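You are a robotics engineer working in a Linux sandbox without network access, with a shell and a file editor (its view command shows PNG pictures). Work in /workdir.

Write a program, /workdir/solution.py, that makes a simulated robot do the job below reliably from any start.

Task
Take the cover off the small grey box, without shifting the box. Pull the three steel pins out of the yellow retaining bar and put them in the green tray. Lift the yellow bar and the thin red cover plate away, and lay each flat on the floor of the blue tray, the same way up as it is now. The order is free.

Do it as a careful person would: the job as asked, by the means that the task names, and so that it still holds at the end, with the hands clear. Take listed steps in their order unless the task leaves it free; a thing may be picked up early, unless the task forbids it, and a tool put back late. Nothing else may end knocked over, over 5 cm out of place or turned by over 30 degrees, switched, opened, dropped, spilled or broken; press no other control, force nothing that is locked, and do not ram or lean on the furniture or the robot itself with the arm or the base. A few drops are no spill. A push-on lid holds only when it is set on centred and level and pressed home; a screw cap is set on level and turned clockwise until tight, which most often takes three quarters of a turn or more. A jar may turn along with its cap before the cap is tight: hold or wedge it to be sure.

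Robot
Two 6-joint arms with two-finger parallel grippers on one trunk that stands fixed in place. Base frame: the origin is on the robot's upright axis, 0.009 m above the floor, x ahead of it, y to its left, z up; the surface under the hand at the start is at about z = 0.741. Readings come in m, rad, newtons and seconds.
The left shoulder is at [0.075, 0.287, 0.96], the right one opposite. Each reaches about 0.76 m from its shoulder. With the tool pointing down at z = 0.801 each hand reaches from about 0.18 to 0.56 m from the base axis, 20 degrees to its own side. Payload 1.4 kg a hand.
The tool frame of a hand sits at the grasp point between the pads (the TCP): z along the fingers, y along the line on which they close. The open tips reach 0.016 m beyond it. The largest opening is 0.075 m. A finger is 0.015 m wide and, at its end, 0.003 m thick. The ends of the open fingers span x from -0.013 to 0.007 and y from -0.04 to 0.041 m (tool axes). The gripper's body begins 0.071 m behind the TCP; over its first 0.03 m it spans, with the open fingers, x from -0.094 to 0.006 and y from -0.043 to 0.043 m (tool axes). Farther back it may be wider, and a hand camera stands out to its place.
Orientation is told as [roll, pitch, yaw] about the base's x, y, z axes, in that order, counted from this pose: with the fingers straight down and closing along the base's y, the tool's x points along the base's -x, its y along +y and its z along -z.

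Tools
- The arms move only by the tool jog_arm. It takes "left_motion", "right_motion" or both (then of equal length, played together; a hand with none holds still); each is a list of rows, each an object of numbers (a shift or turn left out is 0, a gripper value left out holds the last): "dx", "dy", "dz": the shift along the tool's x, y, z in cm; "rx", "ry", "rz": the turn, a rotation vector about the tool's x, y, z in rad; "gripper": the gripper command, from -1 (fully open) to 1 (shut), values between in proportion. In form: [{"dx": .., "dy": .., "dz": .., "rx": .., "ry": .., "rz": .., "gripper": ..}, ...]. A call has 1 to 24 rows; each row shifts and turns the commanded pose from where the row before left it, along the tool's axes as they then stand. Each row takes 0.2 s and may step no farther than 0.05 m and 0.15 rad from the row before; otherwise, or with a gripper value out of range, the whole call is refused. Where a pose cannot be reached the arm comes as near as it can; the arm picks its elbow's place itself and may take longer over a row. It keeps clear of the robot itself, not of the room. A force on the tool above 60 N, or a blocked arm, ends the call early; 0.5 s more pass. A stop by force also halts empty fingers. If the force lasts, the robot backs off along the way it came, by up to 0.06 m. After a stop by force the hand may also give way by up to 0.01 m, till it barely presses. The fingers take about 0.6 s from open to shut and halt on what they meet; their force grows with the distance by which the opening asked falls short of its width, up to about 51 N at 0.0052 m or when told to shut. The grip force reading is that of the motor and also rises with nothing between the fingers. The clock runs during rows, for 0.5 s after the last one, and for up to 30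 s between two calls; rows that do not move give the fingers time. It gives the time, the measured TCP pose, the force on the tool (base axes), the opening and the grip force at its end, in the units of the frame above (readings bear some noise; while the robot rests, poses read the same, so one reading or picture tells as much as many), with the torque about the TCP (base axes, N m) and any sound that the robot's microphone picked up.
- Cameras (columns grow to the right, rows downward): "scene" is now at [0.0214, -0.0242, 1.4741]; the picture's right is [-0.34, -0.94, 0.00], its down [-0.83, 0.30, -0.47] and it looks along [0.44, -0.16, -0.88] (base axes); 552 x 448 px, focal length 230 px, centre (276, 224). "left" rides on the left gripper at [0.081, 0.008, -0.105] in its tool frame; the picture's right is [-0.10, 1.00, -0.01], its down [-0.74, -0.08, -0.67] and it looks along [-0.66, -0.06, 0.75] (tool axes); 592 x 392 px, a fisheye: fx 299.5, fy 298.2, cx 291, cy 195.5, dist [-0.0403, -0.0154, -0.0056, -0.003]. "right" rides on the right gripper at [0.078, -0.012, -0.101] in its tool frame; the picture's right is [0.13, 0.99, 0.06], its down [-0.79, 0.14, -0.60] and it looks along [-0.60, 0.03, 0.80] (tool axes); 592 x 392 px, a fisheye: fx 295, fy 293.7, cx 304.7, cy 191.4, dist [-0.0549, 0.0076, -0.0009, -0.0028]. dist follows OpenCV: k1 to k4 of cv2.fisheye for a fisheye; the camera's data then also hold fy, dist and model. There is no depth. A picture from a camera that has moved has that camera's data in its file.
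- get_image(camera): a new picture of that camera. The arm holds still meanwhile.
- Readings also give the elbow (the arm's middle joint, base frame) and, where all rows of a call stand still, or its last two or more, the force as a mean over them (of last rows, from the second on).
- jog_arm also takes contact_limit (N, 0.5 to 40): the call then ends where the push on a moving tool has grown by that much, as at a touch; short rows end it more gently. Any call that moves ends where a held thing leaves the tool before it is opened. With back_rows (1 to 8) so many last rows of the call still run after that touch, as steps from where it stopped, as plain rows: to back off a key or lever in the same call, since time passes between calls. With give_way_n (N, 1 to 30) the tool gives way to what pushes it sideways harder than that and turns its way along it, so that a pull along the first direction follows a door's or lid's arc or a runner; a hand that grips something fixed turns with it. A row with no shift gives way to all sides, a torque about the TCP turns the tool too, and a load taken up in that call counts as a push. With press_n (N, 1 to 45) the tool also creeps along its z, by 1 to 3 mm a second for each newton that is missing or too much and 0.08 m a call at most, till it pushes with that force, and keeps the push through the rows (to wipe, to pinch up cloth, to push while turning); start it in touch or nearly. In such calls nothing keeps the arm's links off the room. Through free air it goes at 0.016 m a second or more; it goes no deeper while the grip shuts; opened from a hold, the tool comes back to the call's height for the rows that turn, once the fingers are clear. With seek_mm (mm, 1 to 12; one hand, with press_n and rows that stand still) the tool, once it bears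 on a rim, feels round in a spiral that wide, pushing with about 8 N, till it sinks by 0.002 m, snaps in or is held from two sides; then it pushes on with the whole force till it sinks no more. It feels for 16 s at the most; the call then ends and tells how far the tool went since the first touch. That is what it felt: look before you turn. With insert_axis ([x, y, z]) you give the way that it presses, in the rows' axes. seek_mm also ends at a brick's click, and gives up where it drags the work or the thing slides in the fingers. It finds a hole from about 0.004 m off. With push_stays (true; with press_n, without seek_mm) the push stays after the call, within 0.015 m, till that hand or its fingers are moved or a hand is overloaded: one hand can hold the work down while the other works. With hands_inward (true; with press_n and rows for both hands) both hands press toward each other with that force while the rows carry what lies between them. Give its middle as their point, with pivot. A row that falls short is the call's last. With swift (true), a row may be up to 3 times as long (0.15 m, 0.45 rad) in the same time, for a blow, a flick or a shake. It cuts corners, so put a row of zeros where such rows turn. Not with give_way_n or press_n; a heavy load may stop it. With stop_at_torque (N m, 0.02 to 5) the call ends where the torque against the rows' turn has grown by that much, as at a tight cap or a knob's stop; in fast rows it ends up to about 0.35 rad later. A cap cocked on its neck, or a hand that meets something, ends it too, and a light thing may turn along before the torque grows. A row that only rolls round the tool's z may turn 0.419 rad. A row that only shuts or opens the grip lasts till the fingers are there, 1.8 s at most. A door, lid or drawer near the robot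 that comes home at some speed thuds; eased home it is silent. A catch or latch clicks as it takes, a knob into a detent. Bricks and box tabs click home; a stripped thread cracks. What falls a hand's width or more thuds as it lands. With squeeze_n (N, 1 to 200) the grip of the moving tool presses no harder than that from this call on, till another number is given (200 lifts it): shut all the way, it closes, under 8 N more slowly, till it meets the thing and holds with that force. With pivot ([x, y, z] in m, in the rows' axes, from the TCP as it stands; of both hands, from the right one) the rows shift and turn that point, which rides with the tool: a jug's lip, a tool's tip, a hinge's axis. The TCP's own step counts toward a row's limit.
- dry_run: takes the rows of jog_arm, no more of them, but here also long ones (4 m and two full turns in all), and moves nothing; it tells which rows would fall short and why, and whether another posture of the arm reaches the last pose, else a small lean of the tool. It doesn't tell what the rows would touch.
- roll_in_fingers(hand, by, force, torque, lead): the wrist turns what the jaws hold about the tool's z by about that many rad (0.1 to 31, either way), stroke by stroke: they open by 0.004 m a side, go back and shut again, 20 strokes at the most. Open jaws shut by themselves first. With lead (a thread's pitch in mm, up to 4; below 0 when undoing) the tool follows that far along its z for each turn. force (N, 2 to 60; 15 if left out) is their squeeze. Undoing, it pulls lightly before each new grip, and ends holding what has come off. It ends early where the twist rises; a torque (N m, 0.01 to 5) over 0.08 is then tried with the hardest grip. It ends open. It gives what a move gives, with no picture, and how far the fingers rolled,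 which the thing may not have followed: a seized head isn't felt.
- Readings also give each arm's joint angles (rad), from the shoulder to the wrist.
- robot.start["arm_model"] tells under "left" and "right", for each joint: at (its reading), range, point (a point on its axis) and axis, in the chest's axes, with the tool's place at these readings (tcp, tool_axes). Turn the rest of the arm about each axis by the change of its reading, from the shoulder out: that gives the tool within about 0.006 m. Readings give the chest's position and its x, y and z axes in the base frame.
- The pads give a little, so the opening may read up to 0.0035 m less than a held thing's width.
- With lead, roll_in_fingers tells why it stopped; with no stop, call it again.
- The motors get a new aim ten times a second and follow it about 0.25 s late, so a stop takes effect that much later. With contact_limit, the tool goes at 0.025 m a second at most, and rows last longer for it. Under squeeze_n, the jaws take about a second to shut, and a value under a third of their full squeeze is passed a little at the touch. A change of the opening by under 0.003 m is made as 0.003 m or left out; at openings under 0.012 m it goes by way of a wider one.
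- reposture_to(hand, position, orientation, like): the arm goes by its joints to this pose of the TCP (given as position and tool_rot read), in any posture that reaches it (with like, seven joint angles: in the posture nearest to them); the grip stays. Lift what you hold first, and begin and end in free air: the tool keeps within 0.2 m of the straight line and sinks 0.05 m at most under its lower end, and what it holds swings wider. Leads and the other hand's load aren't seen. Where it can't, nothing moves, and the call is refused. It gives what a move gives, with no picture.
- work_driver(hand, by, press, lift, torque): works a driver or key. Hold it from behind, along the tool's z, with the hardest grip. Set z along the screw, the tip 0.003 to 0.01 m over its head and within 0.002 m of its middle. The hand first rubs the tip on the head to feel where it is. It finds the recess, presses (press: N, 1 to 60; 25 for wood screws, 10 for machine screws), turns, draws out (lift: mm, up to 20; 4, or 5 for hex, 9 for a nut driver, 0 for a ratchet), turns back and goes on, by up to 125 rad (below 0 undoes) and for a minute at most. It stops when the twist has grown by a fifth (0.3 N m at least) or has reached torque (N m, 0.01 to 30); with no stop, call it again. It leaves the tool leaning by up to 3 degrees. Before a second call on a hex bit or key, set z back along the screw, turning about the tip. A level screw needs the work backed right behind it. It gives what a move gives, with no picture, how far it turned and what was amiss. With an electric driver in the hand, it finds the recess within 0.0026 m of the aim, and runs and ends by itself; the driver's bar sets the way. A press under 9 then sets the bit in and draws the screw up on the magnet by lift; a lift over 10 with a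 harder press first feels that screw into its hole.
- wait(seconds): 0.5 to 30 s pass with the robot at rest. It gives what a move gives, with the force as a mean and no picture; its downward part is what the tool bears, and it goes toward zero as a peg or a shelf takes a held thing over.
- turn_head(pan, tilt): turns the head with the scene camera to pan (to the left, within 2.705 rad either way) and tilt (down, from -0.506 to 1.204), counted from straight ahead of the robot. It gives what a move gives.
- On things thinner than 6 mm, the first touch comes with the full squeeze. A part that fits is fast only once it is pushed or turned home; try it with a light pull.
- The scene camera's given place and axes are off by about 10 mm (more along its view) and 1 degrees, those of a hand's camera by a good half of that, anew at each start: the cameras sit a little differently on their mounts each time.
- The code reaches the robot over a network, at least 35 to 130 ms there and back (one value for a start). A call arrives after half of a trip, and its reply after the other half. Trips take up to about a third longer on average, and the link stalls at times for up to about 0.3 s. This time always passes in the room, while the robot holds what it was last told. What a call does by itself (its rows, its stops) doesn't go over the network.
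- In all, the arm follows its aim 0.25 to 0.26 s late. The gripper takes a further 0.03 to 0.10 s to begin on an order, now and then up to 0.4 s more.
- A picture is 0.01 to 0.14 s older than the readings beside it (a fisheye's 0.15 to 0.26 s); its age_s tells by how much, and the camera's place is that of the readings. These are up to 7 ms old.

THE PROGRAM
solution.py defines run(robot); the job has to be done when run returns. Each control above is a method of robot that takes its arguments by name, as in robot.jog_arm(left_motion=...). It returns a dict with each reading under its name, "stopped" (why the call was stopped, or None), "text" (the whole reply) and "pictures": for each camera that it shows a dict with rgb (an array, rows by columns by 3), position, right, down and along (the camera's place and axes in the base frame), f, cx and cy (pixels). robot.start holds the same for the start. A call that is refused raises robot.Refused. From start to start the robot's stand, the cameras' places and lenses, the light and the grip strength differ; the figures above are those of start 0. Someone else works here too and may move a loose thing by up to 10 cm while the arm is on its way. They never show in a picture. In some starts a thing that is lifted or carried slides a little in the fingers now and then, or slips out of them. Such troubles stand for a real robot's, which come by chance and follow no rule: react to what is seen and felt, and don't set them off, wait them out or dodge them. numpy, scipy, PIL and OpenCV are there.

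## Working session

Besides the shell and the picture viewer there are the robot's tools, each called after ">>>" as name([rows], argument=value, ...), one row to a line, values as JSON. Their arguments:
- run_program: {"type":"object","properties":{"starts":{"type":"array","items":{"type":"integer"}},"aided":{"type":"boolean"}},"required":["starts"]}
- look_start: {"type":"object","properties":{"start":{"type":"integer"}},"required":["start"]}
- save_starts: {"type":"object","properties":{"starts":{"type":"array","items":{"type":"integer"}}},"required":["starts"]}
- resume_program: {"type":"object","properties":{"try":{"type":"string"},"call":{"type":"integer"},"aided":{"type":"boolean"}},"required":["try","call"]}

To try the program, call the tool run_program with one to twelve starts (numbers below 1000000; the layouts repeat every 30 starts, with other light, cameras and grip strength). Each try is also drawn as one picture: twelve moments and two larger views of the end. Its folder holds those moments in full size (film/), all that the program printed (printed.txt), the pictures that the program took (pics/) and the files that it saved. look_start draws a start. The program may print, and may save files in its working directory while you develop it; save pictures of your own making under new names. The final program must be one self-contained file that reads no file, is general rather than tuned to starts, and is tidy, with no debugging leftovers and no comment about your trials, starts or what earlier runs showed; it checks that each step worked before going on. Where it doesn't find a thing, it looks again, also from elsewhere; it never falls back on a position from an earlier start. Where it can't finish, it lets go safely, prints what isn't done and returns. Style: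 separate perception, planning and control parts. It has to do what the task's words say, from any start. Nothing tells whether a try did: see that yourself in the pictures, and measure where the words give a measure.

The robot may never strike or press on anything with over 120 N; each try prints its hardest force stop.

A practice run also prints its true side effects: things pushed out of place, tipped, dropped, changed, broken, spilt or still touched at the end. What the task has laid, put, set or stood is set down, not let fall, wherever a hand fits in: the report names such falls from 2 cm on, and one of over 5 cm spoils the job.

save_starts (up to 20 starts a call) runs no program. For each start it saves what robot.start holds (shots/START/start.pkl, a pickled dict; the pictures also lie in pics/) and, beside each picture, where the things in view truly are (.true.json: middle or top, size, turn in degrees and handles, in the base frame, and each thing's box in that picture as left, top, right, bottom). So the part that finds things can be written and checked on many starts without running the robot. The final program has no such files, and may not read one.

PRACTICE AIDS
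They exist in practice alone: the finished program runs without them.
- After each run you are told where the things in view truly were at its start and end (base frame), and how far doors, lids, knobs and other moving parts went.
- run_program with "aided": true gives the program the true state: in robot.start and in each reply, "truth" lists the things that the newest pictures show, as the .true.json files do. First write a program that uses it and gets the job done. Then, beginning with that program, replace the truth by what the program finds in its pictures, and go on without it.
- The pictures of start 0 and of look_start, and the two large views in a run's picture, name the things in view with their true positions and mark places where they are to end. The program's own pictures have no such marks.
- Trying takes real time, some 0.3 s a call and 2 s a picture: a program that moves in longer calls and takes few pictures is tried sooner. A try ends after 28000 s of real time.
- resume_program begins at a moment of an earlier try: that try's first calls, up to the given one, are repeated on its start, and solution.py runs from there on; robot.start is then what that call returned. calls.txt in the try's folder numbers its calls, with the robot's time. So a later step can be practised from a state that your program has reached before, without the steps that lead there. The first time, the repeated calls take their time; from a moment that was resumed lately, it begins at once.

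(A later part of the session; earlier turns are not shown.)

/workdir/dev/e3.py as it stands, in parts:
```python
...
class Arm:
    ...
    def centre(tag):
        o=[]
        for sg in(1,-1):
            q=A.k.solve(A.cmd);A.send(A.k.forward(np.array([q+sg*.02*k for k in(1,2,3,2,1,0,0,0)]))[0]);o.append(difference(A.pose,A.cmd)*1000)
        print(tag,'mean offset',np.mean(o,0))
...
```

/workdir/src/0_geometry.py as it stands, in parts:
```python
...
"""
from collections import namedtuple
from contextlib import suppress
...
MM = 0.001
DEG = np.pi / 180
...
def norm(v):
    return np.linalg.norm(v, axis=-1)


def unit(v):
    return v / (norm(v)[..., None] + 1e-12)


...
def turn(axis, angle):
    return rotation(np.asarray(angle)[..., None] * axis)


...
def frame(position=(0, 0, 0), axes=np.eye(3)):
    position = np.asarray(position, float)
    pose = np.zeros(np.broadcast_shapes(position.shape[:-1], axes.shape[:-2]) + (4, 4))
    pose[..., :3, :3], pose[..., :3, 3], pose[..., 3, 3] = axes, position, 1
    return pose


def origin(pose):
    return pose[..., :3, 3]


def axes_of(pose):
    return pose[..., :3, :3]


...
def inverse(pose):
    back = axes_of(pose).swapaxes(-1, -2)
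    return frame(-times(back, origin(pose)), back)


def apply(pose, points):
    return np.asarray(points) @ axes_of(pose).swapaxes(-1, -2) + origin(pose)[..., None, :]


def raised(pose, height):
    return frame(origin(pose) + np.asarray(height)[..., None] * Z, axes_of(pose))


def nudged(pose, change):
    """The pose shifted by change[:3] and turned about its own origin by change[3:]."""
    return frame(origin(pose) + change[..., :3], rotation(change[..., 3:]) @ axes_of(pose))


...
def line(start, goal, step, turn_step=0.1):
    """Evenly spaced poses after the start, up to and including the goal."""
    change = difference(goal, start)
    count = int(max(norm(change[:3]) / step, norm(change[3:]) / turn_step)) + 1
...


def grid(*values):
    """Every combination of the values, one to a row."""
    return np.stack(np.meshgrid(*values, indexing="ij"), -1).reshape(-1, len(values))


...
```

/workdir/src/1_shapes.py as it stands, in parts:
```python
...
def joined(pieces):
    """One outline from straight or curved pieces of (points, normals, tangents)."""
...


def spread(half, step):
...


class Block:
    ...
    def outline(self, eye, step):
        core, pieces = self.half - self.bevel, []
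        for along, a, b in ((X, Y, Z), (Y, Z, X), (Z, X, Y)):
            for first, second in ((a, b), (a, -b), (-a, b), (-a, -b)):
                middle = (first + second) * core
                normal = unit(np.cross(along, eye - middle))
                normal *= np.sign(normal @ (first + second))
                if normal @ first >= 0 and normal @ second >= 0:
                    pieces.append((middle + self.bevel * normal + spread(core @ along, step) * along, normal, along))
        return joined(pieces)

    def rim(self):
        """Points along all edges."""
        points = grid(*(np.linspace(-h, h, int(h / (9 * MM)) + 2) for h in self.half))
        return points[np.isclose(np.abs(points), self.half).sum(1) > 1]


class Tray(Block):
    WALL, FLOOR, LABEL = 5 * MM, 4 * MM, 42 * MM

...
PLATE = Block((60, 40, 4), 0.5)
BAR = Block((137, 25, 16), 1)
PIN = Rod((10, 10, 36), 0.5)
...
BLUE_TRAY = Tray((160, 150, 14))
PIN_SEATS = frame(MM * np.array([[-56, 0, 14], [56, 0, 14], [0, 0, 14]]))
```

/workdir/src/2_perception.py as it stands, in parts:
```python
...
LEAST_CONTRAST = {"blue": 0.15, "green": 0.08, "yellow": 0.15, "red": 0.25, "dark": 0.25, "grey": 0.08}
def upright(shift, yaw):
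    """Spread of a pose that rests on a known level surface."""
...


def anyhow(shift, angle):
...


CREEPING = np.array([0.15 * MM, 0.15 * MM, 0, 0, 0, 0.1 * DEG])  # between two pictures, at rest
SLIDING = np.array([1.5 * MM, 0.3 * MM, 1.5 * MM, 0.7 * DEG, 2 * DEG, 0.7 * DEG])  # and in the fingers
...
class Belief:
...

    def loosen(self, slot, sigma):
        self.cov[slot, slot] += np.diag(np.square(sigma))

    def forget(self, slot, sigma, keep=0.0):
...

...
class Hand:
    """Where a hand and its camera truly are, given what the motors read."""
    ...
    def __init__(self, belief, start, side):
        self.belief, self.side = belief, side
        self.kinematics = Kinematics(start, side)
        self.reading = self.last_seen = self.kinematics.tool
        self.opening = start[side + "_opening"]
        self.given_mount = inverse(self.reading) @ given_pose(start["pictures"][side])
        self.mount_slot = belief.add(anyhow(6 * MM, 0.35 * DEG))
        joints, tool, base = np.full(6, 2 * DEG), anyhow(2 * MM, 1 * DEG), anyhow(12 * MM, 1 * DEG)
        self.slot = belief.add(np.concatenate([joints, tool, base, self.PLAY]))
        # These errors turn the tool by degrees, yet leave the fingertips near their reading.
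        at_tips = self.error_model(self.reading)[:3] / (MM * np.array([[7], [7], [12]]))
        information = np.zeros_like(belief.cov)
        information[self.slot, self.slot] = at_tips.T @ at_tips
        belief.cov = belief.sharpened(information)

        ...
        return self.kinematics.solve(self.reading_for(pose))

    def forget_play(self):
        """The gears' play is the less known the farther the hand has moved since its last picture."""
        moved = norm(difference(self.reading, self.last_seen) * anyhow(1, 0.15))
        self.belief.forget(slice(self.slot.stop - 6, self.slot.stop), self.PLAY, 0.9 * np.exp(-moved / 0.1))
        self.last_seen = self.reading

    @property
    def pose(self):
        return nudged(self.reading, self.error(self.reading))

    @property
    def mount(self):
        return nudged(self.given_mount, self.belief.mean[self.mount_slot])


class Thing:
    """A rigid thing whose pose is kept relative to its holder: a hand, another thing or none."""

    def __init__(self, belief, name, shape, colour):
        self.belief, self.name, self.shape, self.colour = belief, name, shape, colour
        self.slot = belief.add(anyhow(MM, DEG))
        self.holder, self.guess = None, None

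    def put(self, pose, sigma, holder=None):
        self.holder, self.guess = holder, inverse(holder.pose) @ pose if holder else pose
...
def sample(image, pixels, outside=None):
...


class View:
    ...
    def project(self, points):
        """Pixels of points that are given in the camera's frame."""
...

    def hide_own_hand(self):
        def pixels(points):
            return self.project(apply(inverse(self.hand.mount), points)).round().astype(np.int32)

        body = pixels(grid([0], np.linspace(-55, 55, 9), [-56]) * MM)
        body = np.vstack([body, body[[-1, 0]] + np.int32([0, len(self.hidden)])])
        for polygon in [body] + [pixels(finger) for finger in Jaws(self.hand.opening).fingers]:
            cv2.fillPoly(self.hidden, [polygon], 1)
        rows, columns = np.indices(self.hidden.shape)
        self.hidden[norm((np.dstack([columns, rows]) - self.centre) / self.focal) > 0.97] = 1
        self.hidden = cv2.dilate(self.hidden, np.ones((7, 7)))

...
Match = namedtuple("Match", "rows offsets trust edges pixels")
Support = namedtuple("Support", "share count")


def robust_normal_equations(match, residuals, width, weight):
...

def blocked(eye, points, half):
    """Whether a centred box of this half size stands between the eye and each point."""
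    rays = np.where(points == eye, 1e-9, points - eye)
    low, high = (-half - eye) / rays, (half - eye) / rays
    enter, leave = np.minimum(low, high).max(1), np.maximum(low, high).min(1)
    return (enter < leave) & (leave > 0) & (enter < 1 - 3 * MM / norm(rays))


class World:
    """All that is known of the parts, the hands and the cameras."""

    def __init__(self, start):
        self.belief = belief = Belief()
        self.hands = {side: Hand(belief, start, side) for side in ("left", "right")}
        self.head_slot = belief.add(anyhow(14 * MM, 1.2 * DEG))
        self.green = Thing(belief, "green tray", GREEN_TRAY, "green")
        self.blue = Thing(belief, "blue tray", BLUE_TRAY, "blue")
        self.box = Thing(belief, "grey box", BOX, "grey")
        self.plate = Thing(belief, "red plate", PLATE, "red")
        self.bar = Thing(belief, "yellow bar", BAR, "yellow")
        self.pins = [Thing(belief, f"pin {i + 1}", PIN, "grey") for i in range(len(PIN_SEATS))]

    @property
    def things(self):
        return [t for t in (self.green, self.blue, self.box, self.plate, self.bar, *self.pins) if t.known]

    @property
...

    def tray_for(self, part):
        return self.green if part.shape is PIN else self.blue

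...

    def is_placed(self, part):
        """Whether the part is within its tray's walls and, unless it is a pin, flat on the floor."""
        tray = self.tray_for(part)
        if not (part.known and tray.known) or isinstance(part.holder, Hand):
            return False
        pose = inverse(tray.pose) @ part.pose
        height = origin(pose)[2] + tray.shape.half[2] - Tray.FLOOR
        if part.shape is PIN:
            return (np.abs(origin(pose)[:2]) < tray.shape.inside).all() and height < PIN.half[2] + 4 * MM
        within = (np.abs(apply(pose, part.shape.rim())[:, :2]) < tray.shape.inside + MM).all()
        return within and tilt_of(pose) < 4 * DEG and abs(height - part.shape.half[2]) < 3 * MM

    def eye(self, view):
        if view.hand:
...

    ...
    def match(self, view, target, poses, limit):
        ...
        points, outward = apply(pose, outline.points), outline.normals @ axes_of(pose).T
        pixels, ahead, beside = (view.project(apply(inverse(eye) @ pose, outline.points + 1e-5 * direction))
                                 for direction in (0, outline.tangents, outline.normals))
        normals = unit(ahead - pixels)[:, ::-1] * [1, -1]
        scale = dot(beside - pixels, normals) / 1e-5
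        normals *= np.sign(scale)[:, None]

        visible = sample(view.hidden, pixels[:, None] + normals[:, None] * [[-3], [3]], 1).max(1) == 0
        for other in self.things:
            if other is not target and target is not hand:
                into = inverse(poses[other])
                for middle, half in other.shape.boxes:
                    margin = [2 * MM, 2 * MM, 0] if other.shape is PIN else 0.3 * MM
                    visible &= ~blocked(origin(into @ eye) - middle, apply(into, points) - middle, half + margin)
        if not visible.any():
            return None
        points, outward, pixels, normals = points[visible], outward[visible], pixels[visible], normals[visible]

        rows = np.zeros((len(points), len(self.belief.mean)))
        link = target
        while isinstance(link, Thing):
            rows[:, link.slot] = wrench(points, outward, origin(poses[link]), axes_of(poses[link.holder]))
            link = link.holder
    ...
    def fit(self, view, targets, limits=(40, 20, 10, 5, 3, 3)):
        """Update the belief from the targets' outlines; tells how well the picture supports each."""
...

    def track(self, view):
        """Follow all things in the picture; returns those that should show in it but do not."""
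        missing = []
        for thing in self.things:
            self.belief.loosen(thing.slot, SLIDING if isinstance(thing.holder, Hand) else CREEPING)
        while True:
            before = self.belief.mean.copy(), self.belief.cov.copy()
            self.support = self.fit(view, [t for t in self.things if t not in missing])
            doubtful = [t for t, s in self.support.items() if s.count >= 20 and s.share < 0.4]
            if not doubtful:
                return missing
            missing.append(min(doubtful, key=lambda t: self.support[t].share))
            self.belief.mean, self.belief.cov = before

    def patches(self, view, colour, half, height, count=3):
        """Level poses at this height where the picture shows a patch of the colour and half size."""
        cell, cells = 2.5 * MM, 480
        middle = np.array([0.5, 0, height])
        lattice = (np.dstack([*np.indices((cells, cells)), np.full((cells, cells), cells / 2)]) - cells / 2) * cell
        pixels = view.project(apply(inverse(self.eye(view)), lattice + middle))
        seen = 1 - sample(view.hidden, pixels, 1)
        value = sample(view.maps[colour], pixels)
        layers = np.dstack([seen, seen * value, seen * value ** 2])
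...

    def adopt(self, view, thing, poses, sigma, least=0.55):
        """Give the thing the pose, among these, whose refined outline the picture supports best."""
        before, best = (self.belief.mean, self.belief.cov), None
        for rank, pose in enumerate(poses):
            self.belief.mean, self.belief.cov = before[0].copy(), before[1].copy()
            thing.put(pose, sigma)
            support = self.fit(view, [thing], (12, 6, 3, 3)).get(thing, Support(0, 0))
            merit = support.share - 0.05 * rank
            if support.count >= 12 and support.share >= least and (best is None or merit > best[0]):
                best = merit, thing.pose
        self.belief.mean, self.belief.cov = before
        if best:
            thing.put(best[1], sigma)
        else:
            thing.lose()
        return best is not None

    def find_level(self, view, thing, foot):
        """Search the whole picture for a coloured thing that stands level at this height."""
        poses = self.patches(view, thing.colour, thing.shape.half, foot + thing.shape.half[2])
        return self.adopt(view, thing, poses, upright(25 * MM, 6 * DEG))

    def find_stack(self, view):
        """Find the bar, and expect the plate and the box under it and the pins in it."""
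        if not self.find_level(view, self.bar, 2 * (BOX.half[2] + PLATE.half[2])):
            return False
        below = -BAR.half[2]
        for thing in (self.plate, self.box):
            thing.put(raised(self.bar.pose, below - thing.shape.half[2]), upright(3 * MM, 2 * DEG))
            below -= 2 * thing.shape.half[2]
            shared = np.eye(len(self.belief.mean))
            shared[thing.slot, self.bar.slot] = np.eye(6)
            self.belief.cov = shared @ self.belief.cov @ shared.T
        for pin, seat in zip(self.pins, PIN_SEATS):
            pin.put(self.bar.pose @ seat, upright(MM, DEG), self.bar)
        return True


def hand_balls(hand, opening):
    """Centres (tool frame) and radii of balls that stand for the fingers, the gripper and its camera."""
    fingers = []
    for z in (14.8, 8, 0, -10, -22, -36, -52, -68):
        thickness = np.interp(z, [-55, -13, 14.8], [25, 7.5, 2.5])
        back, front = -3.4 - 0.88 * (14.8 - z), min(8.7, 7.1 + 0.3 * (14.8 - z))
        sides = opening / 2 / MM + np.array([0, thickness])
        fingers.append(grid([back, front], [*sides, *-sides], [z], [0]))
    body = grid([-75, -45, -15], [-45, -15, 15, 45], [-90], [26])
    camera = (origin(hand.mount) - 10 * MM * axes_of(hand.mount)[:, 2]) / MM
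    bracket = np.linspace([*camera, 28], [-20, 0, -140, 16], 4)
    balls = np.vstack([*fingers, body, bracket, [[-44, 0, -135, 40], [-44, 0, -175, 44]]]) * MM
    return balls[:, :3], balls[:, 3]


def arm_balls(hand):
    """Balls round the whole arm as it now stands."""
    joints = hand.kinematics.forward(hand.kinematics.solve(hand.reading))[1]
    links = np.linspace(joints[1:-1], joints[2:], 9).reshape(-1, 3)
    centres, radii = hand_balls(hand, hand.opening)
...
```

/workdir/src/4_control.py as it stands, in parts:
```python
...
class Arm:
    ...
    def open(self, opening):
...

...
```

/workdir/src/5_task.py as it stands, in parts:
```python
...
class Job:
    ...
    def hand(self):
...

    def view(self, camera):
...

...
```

```bash
cd /workdir && cp -r src /tmp/src_old && python3 - <<'E'
import re
def sub(f,a,b):
    s=open(f).read();assert s.count(a)==1,(f,a,s.count(a));open(f,'w').write(s.replace(a,b))
def between(f,a,b,new):
    s=open(f).read();i=s.index(a);j=s.index(b,i) if b else len(s);open(f,'w').write(s[:i]+new+s[j:])
f='src/0_geometry.py'
sub(f,'from collections import namedtuple','from collections import Counter, namedtuple')
sub(f,'''def raised(pose, height):
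    return frame(origin(pose) + np.asarray(height)[..., None] * Z, axes_of(pose))
''','''def shifted(pose, shift):
    return frame(origin(pose) + shift, axes_of(pose))


def raised(pose, height):
    return shifted(pose, np.asarray(height)[..., None] * Z)


def half_turned(pose, axis):
    return pose @ frame(axes=turn(axis, np.pi))
''')
sub(f,'''def grid(*values):''','''def polyline(corners, step):
    return np.concatenate([line(a, b, step) for a, b in zip(corners, corners[1:])])


def grid(*values):''')
f='src/1_shapes.py'
sub(f,'''    def rim(self):''','''    def straights(self, eyes):
        return zip((X, Y, Z), self.half)

    def farthest(self, directions):
        return np.sign(directions) * self.half

    def sketch(self, eyes):
        """A few points of the outline and their outward normals, for many eyes at once."""
        points, normals = [], []
        for along, half in self.straights(eyes):
            for normal in unit(np.cross(along, [eyes, -eyes])):
                for shift in spread(half, self.half.max() / 3):
                    points.append(self.farthest(normal) + shift * along)
                    normals.append(normal)
        return np.stack(points, 1), np.stack(normals, 1)

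    def rim(self):''')
sub(f,'''        return joined(pieces)


class Jaws:''','''        return joined(pieces)

    def straights(self, eyes):
        return zip((unit(np.cross(Z, eyes)), Z), self.half[1:])

    def farthest(self, directions):
        return (unit(directions * (X + Y)) + np.sign(directions) * Z) * self.half


class Jaws:''')
sub(f,'''PIN_SEATS = frame(MM * np.array([[-56, 0, 14], [56, 0, 14], [0, 0, 14]]))
''','''PIN_SEATS = MM * np.array([[-56, 0, 14], [56, 0, 14], [0, 0, 14]])  # in the bar's frame
BAR_SEAM = -3 * MM  # the height of a dark line round the bar
''')
f='src/2_perception.py'
between(f,'''        self.holder, self.guess = None, None

    def put''','''    @property
    def known''','''        self.holder, self.guess, self.last_pose = None, None, np.eye(4)

    def put(self, relative, sigma, holder=None):
        self.holder, self.guess = holder, relative
        self.belief.forget(self.slot, sigma)

    def lose(self):
        if self.known:
            self.last_pose = self.pose
        self.holder, self.guess = None, None

''')
sub(f,'''    def hide_own_hand(self):''','''    @property
    def off_centre(self):
        return (np.dstack(np.indices(self.hidden.shape)[::-1]) - self.centre) / self.focal

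    def rays(self):
        """The direction in which each pixel looks."""
        angles = np.linspace(0, 1.25, 100)
        radii = (self.project(turn(Y, angles) @ Z)[:, 0] - self.centre[0]) / self.focal[0]
        angle = np.interp(norm(self.off_centre), radii, angles)[..., None]
        return np.dstack([unit(self.off_centre) * np.sin(angle), np.cos(angle)])

    def hide_own_hand(self):''')
sub(f,'''        rows, columns = np.indices(self.hidden.shape)
        self.hidden[norm((np.dstack([columns, rows]) - self.centre) / self.focal) > 0.97] = 1
''','''        self.hidden[norm(self.off_centre) > 0.97] = 1
''')
sub(f,'''Support = namedtuple("Support", "share count")
''','''Support = namedtuple("Support", "share count")
UNSEEN = Support(0, 0)
''')
between(f,'def blocked(','class World','''def free_range(things, starts, rays):
    """How far each ray gets before it meets one of the things, up to a few metres."""
    ranges = np.full(np.broadcast_shapes(starts.shape, rays.shape)[:-1], 9.0)
    for thing in things:
        pose = thing.pose
        own_starts, own_rays = (starts - origin(pose)) @ axes_of(pose), rays @ axes_of(pose) + 1e-12
        margin = [2 * MM, 2 * MM, 0] if thing.shape is PIN else 0.3 * MM
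        for middle, half in thing.shape.boxes:
            low, high = ((middle + sign * (half + margin) - own_starts) / own_rays for sign in (-1, 1))
            enter, leave = np.minimum(low, high).max(-1), np.maximum(low, high).min(-1)
            ranges = np.where((enter < leave) & (leave > 0), np.minimum(ranges, enter), ranges)
    return ranges


''')
sub(f,'''        self.pins = [Thing(belief, f"pin {i + 1}", PIN, "grey") for i in range(len(PIN_SEATS))]
''','''        self.pins = [Thing(belief, f"pin {i + 1}", PIN, "grey") for i in range(len(PIN_SEATS))]
        for pin, seat in zip(self.pins, PIN_SEATS):
            pin.put(frame(seat), upright(MM, DEG), self.bar)
        self.stack = [self.bar, self.plate, self.box]  # from the top down, as far as still untouched
        self.support = {}  # for each thing, in the latest picture
''')
between(f,'''    def tray_for''','''    def is_placed''','''    @property
    def load(self):
        return next((part for part in self.parts if isinstance(part.holder, Hand)), None)

    def tray_for(self, part):
        return self.green if part.shape is PIN else self.blue

    def lying_on(self, part):
        """The other parts that rest on this one or in it."""
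        points = apply(part.pose, grid(*(spread(half, 5 * MM)[:, 0] for half in part.shape.half[:2]), [0]))
        return [p for p in self.parts if p is not part and p.known and free_range([p], points, Z).min() < 1]

    def ground(self, points):
        """The height of the topmost known surface at each point."""
        return np.maximum(1 - free_range(self.things, points * (X + Y) + Z, -Z), 0)

''')
sub(f,'or isinstance(part.holder, Hand):\n            return False','or part is self.load:\n            return False')
between(f,'''        for other in self.things:
            if other is not target and''','''        if not visible.any()''','''        others, rays = [t for t in self.things if target not in (t, hand)], points - origin(eye)
        visible &= free_range(others, origin(eye), unit(rays)) > norm(rays) - 3 * MM
''')
between(f,'''    def track(''','''    def patches''','''    def fit_all(self, view, prior, loosened=None):
        """Fit all things from a prior, leaving out those that do not show; counts the points that agree."""
        self.support, targets = {}, self.things
        while True:
            self.belief.restore(prior)
            if loosened:
                self.belief.loosen(*loosened)
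            support = self.fit(view, targets)
            self.support.update(support)
            absent = [t for t in support if self.is_missing(t)]
            if not absent:
                return sum(s.share * s.count for s in support.values())
            targets.remove(min(absent, key=support.get))

    def track(self, view):
        """Follow all things in the picture; where one fits badly, try whether it or the hand has shifted."""
        for thing in self.things:
            self.belief.loosen(thing.slot, SLIDING if thing is self.load else CREEPING)
        prior = self.belief.snapshot()
        best = self.fit_all(view, prior), self.belief.snapshot(), self.support
        misfits = [t for t in self.things if t.colour != "grey" and self.is_missing(t, 0.7) and t not in self.stack[1:]]
        suspects = [(view.hand.play_slot, 5 * Hand.PLAY)] if misfits and view.hand else []
        suspects += [(t.slot, 3 * SLIDING if t is self.load else upright(10 * MM, 5 * DEG)) for t in misfits]
        for suspect in suspects:
            agreeing = self.fit_all(view, prior, suspect)
            if agreeing > best[0] + 25:
                best = agreeing, self.belief.snapshot(), self.support
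        self.belief.restore(best[1])
        self.support = best[2]

    def is_missing(self, thing, least=0.4):
        """Whether the thing should have shown in the latest picture, and did not."""
        share, count = self.support.get(thing, UNSEEN)
        return count >= 20 and share < least

    def is_seen(self, thing):
        share, count = self.support.get(thing, UNSEEN)
        return count >= 20 and share >= (0.55 if thing.shape is PIN else 0.65)

''')
between(f,'''    def adopt(''','''def hand_balls''','''    def find_level(self, view, thing, foot):
        """Search the whole picture for a coloured thing that stands level at this height."""
        before, sigma, found = self.belief.snapshot(), upright(25 * MM, 6 * DEG), []
        for rank, pose in enumerate(self.patches(view, thing.colour, thing.shape.half, foot + thing.shape.half[2])):
            thing.put(pose if pose[:3, 0] @ thing.last_pose[:3, 0] > 0 else half_turned(pose, Z), sigma)
            share, count = self.fit(view, [thing], (12, 6, 3, 3)).get(thing, UNSEEN)
            if count >= 12 and share >= 0.55:
                found.append((share - 0.05 * rank, thing.pose))
            self.belief.restore(before)
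        thing.put(max(found, key=lambda entry: entry[0])[1] if found else None, sigma)

    def find_stack(self, view):
        """Find the top of the stack, and expect the rest of it underneath."""
        top, *rest = self.stack
        self.find_level(view, top, sum(2 * thing.shape.half[2] for thing in rest))
        for above, thing in zip(self.stack, rest if top.known else []):
            thing.put(raised(above.pose, -above.shape.half[2] - thing.shape.half[2]), upright(3 * MM, 2 * DEG))
            shared = np.eye(len(self.belief.mean))
            shared[thing.slot, top.slot] = np.eye(6)
            self.belief.cov = shared @ self.belief.cov @ shared.T


class Sight:
    """A picture, kept with where it was taken and how far it sees past the known things."""

    def __init__(self, world, view, sought):
        self.view, self.eye, self.colour = view, world.eye(view), sought.colour
        rays = view.rays() @ axes_of(self.eye).T
        depth, margin = free_range(world.things, origin(self.eye), rays) * (view.hidden == 0), 3
        if sought.shape is PIN:  # steel has no colour of its own: leave out other things and all that is black
            black = view.maps["dark"] > np.median(view.maps["dark"][depth > 0]) + 0.9
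            depth, margin = depth * ~black * (origin(self.eye)[2] + depth * rays[..., 2] < 6 * MM), 7
        self.depth = cv2.erode(np.float32(depth), np.ones((margin, margin)))

    def eye_in(self, poses):
        return origin(inverse(poses) @ self.eye)

    def read(self, colour, poses, points):
        """A colour map's values at points given in these poses, and whether the points are in sight."""
        points = apply(inverse(self.eye) @ poses, points)
        pixels = self.view.project(points)
        return sample(self.view.maps[colour], pixels), sample(self.depth, pixels, 0) > norm(points) - 4 * MM

    def score(self, shape, poses, reach):
        """How clearly the shape's outline shows at each pose; zero where it would be hidden."""
        points, normals = shape.sketch(self.eye_in(poses))
        inner, _ = self.read(self.colour, poses, points - reach * normals)
        outer, seen = self.read(self.colour, poses, points + reach * normals)
        drop = np.abs(inner - outer).max(-1) if self.colour == "grey" else inner - outer
        return np.mean(seen * (np.tanh(0.4 * drop / LEAST_CONTRAST[self.colour]) - 0.35), 1)

    def bar_marks(self, pose):
        """Positive if the bar's pockets or its seam show as this pose has them, negative if it is rolled over."""
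        facing = unit(self.eye_in(pose))
        if abs(pose[2, 2]) > 0.5:
            spots = grid(PIN_SEATS[:, 0], MM * np.array([-2, 0, 2]), [np.sign(facing[2]) * BAR.half[2]])
            beside = spots - np.where(spots * X > 0, 18 * MM, -18 * MM) * X
            (pocket, land), seen = self.read("dark", pose, np.array([spots, beside]))
            return facing[2] ** 3 * np.mean(seen.all(0) * (pocket - land - 0.2))
        heights = BAR_SEAM + MM * np.arange(-3, 4)
        spots = grid(MM * np.arange(-60, 61, 4), [np.sign(facing[1]) * BAR.half[1]], [*heights, *-heights])
        dark, seen = self.read("dark", pose, spots.reshape(-1, 2 * len(heights), 3))
        profiles = np.mean(dark * seen.all(1)[:, None], 0).reshape(2, -1)
        seam, mirrored = (profiles[:, 2:-2] - np.maximum(profiles[:, :-4], profiles[:, 4:])).max(1)
        return facing[1] ** 2 * (seam - mirrored)


class Search:
    """Finds a part in whatever pose it has fallen, by trying many poses against several sights."""

    def __init__(self, world, part, sights):
        self.world, self.part, self.shape, self.sights = world, part, part.shape, sights
        self.random = np.random.default_rng(0)

    def score(self, poses, reach):
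        batches = np.array_split(poses, len(poses) // 20000 + 1)
        return np.concatenate([np.mean([s.score(self.shape, b, reach) for s in self.sights], 0) for b in batches])

    def likely_places(self, near):
        """Points round a place; for a coloured part, those that show most of its colour."""
        places = near * (X + Y) + MM * self.random.uniform([-120, -120, 0], [120, 120, 80], (300, 400, 3))
        if self.shape is PIN:
            return places.reshape(-1, 3)
        votes = 0
        for sight in self.sights:
            value, seen = sight.read(self.part.colour, np.eye(4), places)
            votes += seen * np.tanh(0.25 * (value - np.median(value)) / LEAST_CONTRAST[self.part.colour])
        return np.repeat(places.reshape(-1, 3)[np.argsort(-votes, None)[:1500]], 10, 0)

    def refine(self, poses, level):
        """Let ever fewer of the best poses creep to better ones; gives the winner's score and pose."""
        half = self.shape.half
        scale = [1, 1, 0, 0, 0, 1 / half.max()] if level else [1, 1, 1, *(half @ half - half ** 2) ** -0.5]
        counts = (300, 200, 120, 80, 50, 30, 20, 10, 4, 1)
        for count, reach in zip(counts, np.geomspace(min(5 * MM, 0.4 * half[1]), 1.2 * MM, len(counts))):
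            poses = poses[np.argsort(-self.score(poses, reach))[:count]]
            for _ in range(2):
                size = count, max(20, 1000 // count), 6
                changes = reach * self.random.normal(size=size) * self.random.uniform(0, 1.5, size) * scale
                changes[:, 0] = 0
                tried = nudged(poses[:, None], changes) if level else poses[:, None] @ nudged(np.eye(4), changes)
                scores = self.score(tried.reshape(-1, 4, 4), reach).reshape(count, -1)
                poses = tried[np.arange(count), scores.argmax(1)]
        return scores.max(), poses[0]

    def right_way_up(self, pose):
        """The outline fits either way up: the bar has marks, and a fallen plate faces away from the box."""
        if self.shape is BAR:
            evidence = sum(sight.bar_marks(pose) for sight in self.sights)
        else:
            evidence = pose[:3, 2] @ (Z + 0.4 * unit(origin(pose) - origin(self.world.box.pose)))
        return pose if evidence > 0 else half_turned(pose, X)

    def locate(self, near):
        """The best pose near a place, its spread, and how surely it is the part (1 is enough)."""
        places = self.likely_places(near)
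        roll, pitch, yaw = self.random.uniform(-1, 1, (3, len(places)))
        axes = turn(Z, np.pi * yaw) @ turn(X, np.pi / 2 * (roll > -0.5) * (self.shape is not PLATE))
        heights = self.world.ground(places) + np.abs(axes[:, 2]) @ self.shape.half
        score, pose = self.refine(raised(frame(places * (X + Y), axes), heights), level=True)
        sigma = upright(2 * MM, 2 * DEG) + anyhow(0.5 * MM, 0.3 * DEG)
        if self.shape is PIN:
            return pose, sigma, score / 0.28
        axes = turn(Z, np.pi * yaw) @ turn(Y, 1.6 * pitch ** 3) @ turn(X, 1.6 * roll ** 3)
        leaning_score, leaning = self.refine(frame(places, axes), level=False)
        if score < 0.85 * leaning_score:
            score, pose, sigma = leaning_score, leaning, anyhow(2 * MM, 3 * DEG)
        return self.right_way_up(pose), sigma, score / 0.15


''')
sub(f,'''    def loosen(self, slot, sigma):''','''    def snapshot(self):
        return self.mean.copy(), self.cov.copy()

    def restore(self, snapshot):
        self.mean, self.cov = map(np.copy, snapshot)

    def loosen(self, slot, sigma):''')
sub(f,'''self.PLAY]))
''','''self.PLAY]))
        self.play_slot = slice(self.slot.stop - 6, self.slot.stop)
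''')
sub(f,'self.belief.forget(slice(self.slot.stop - 6, self.slot.stop), self.PLAY','self.belief.forget(self.play_slot, self.PLAY')
E
```

```text
(no output)
```

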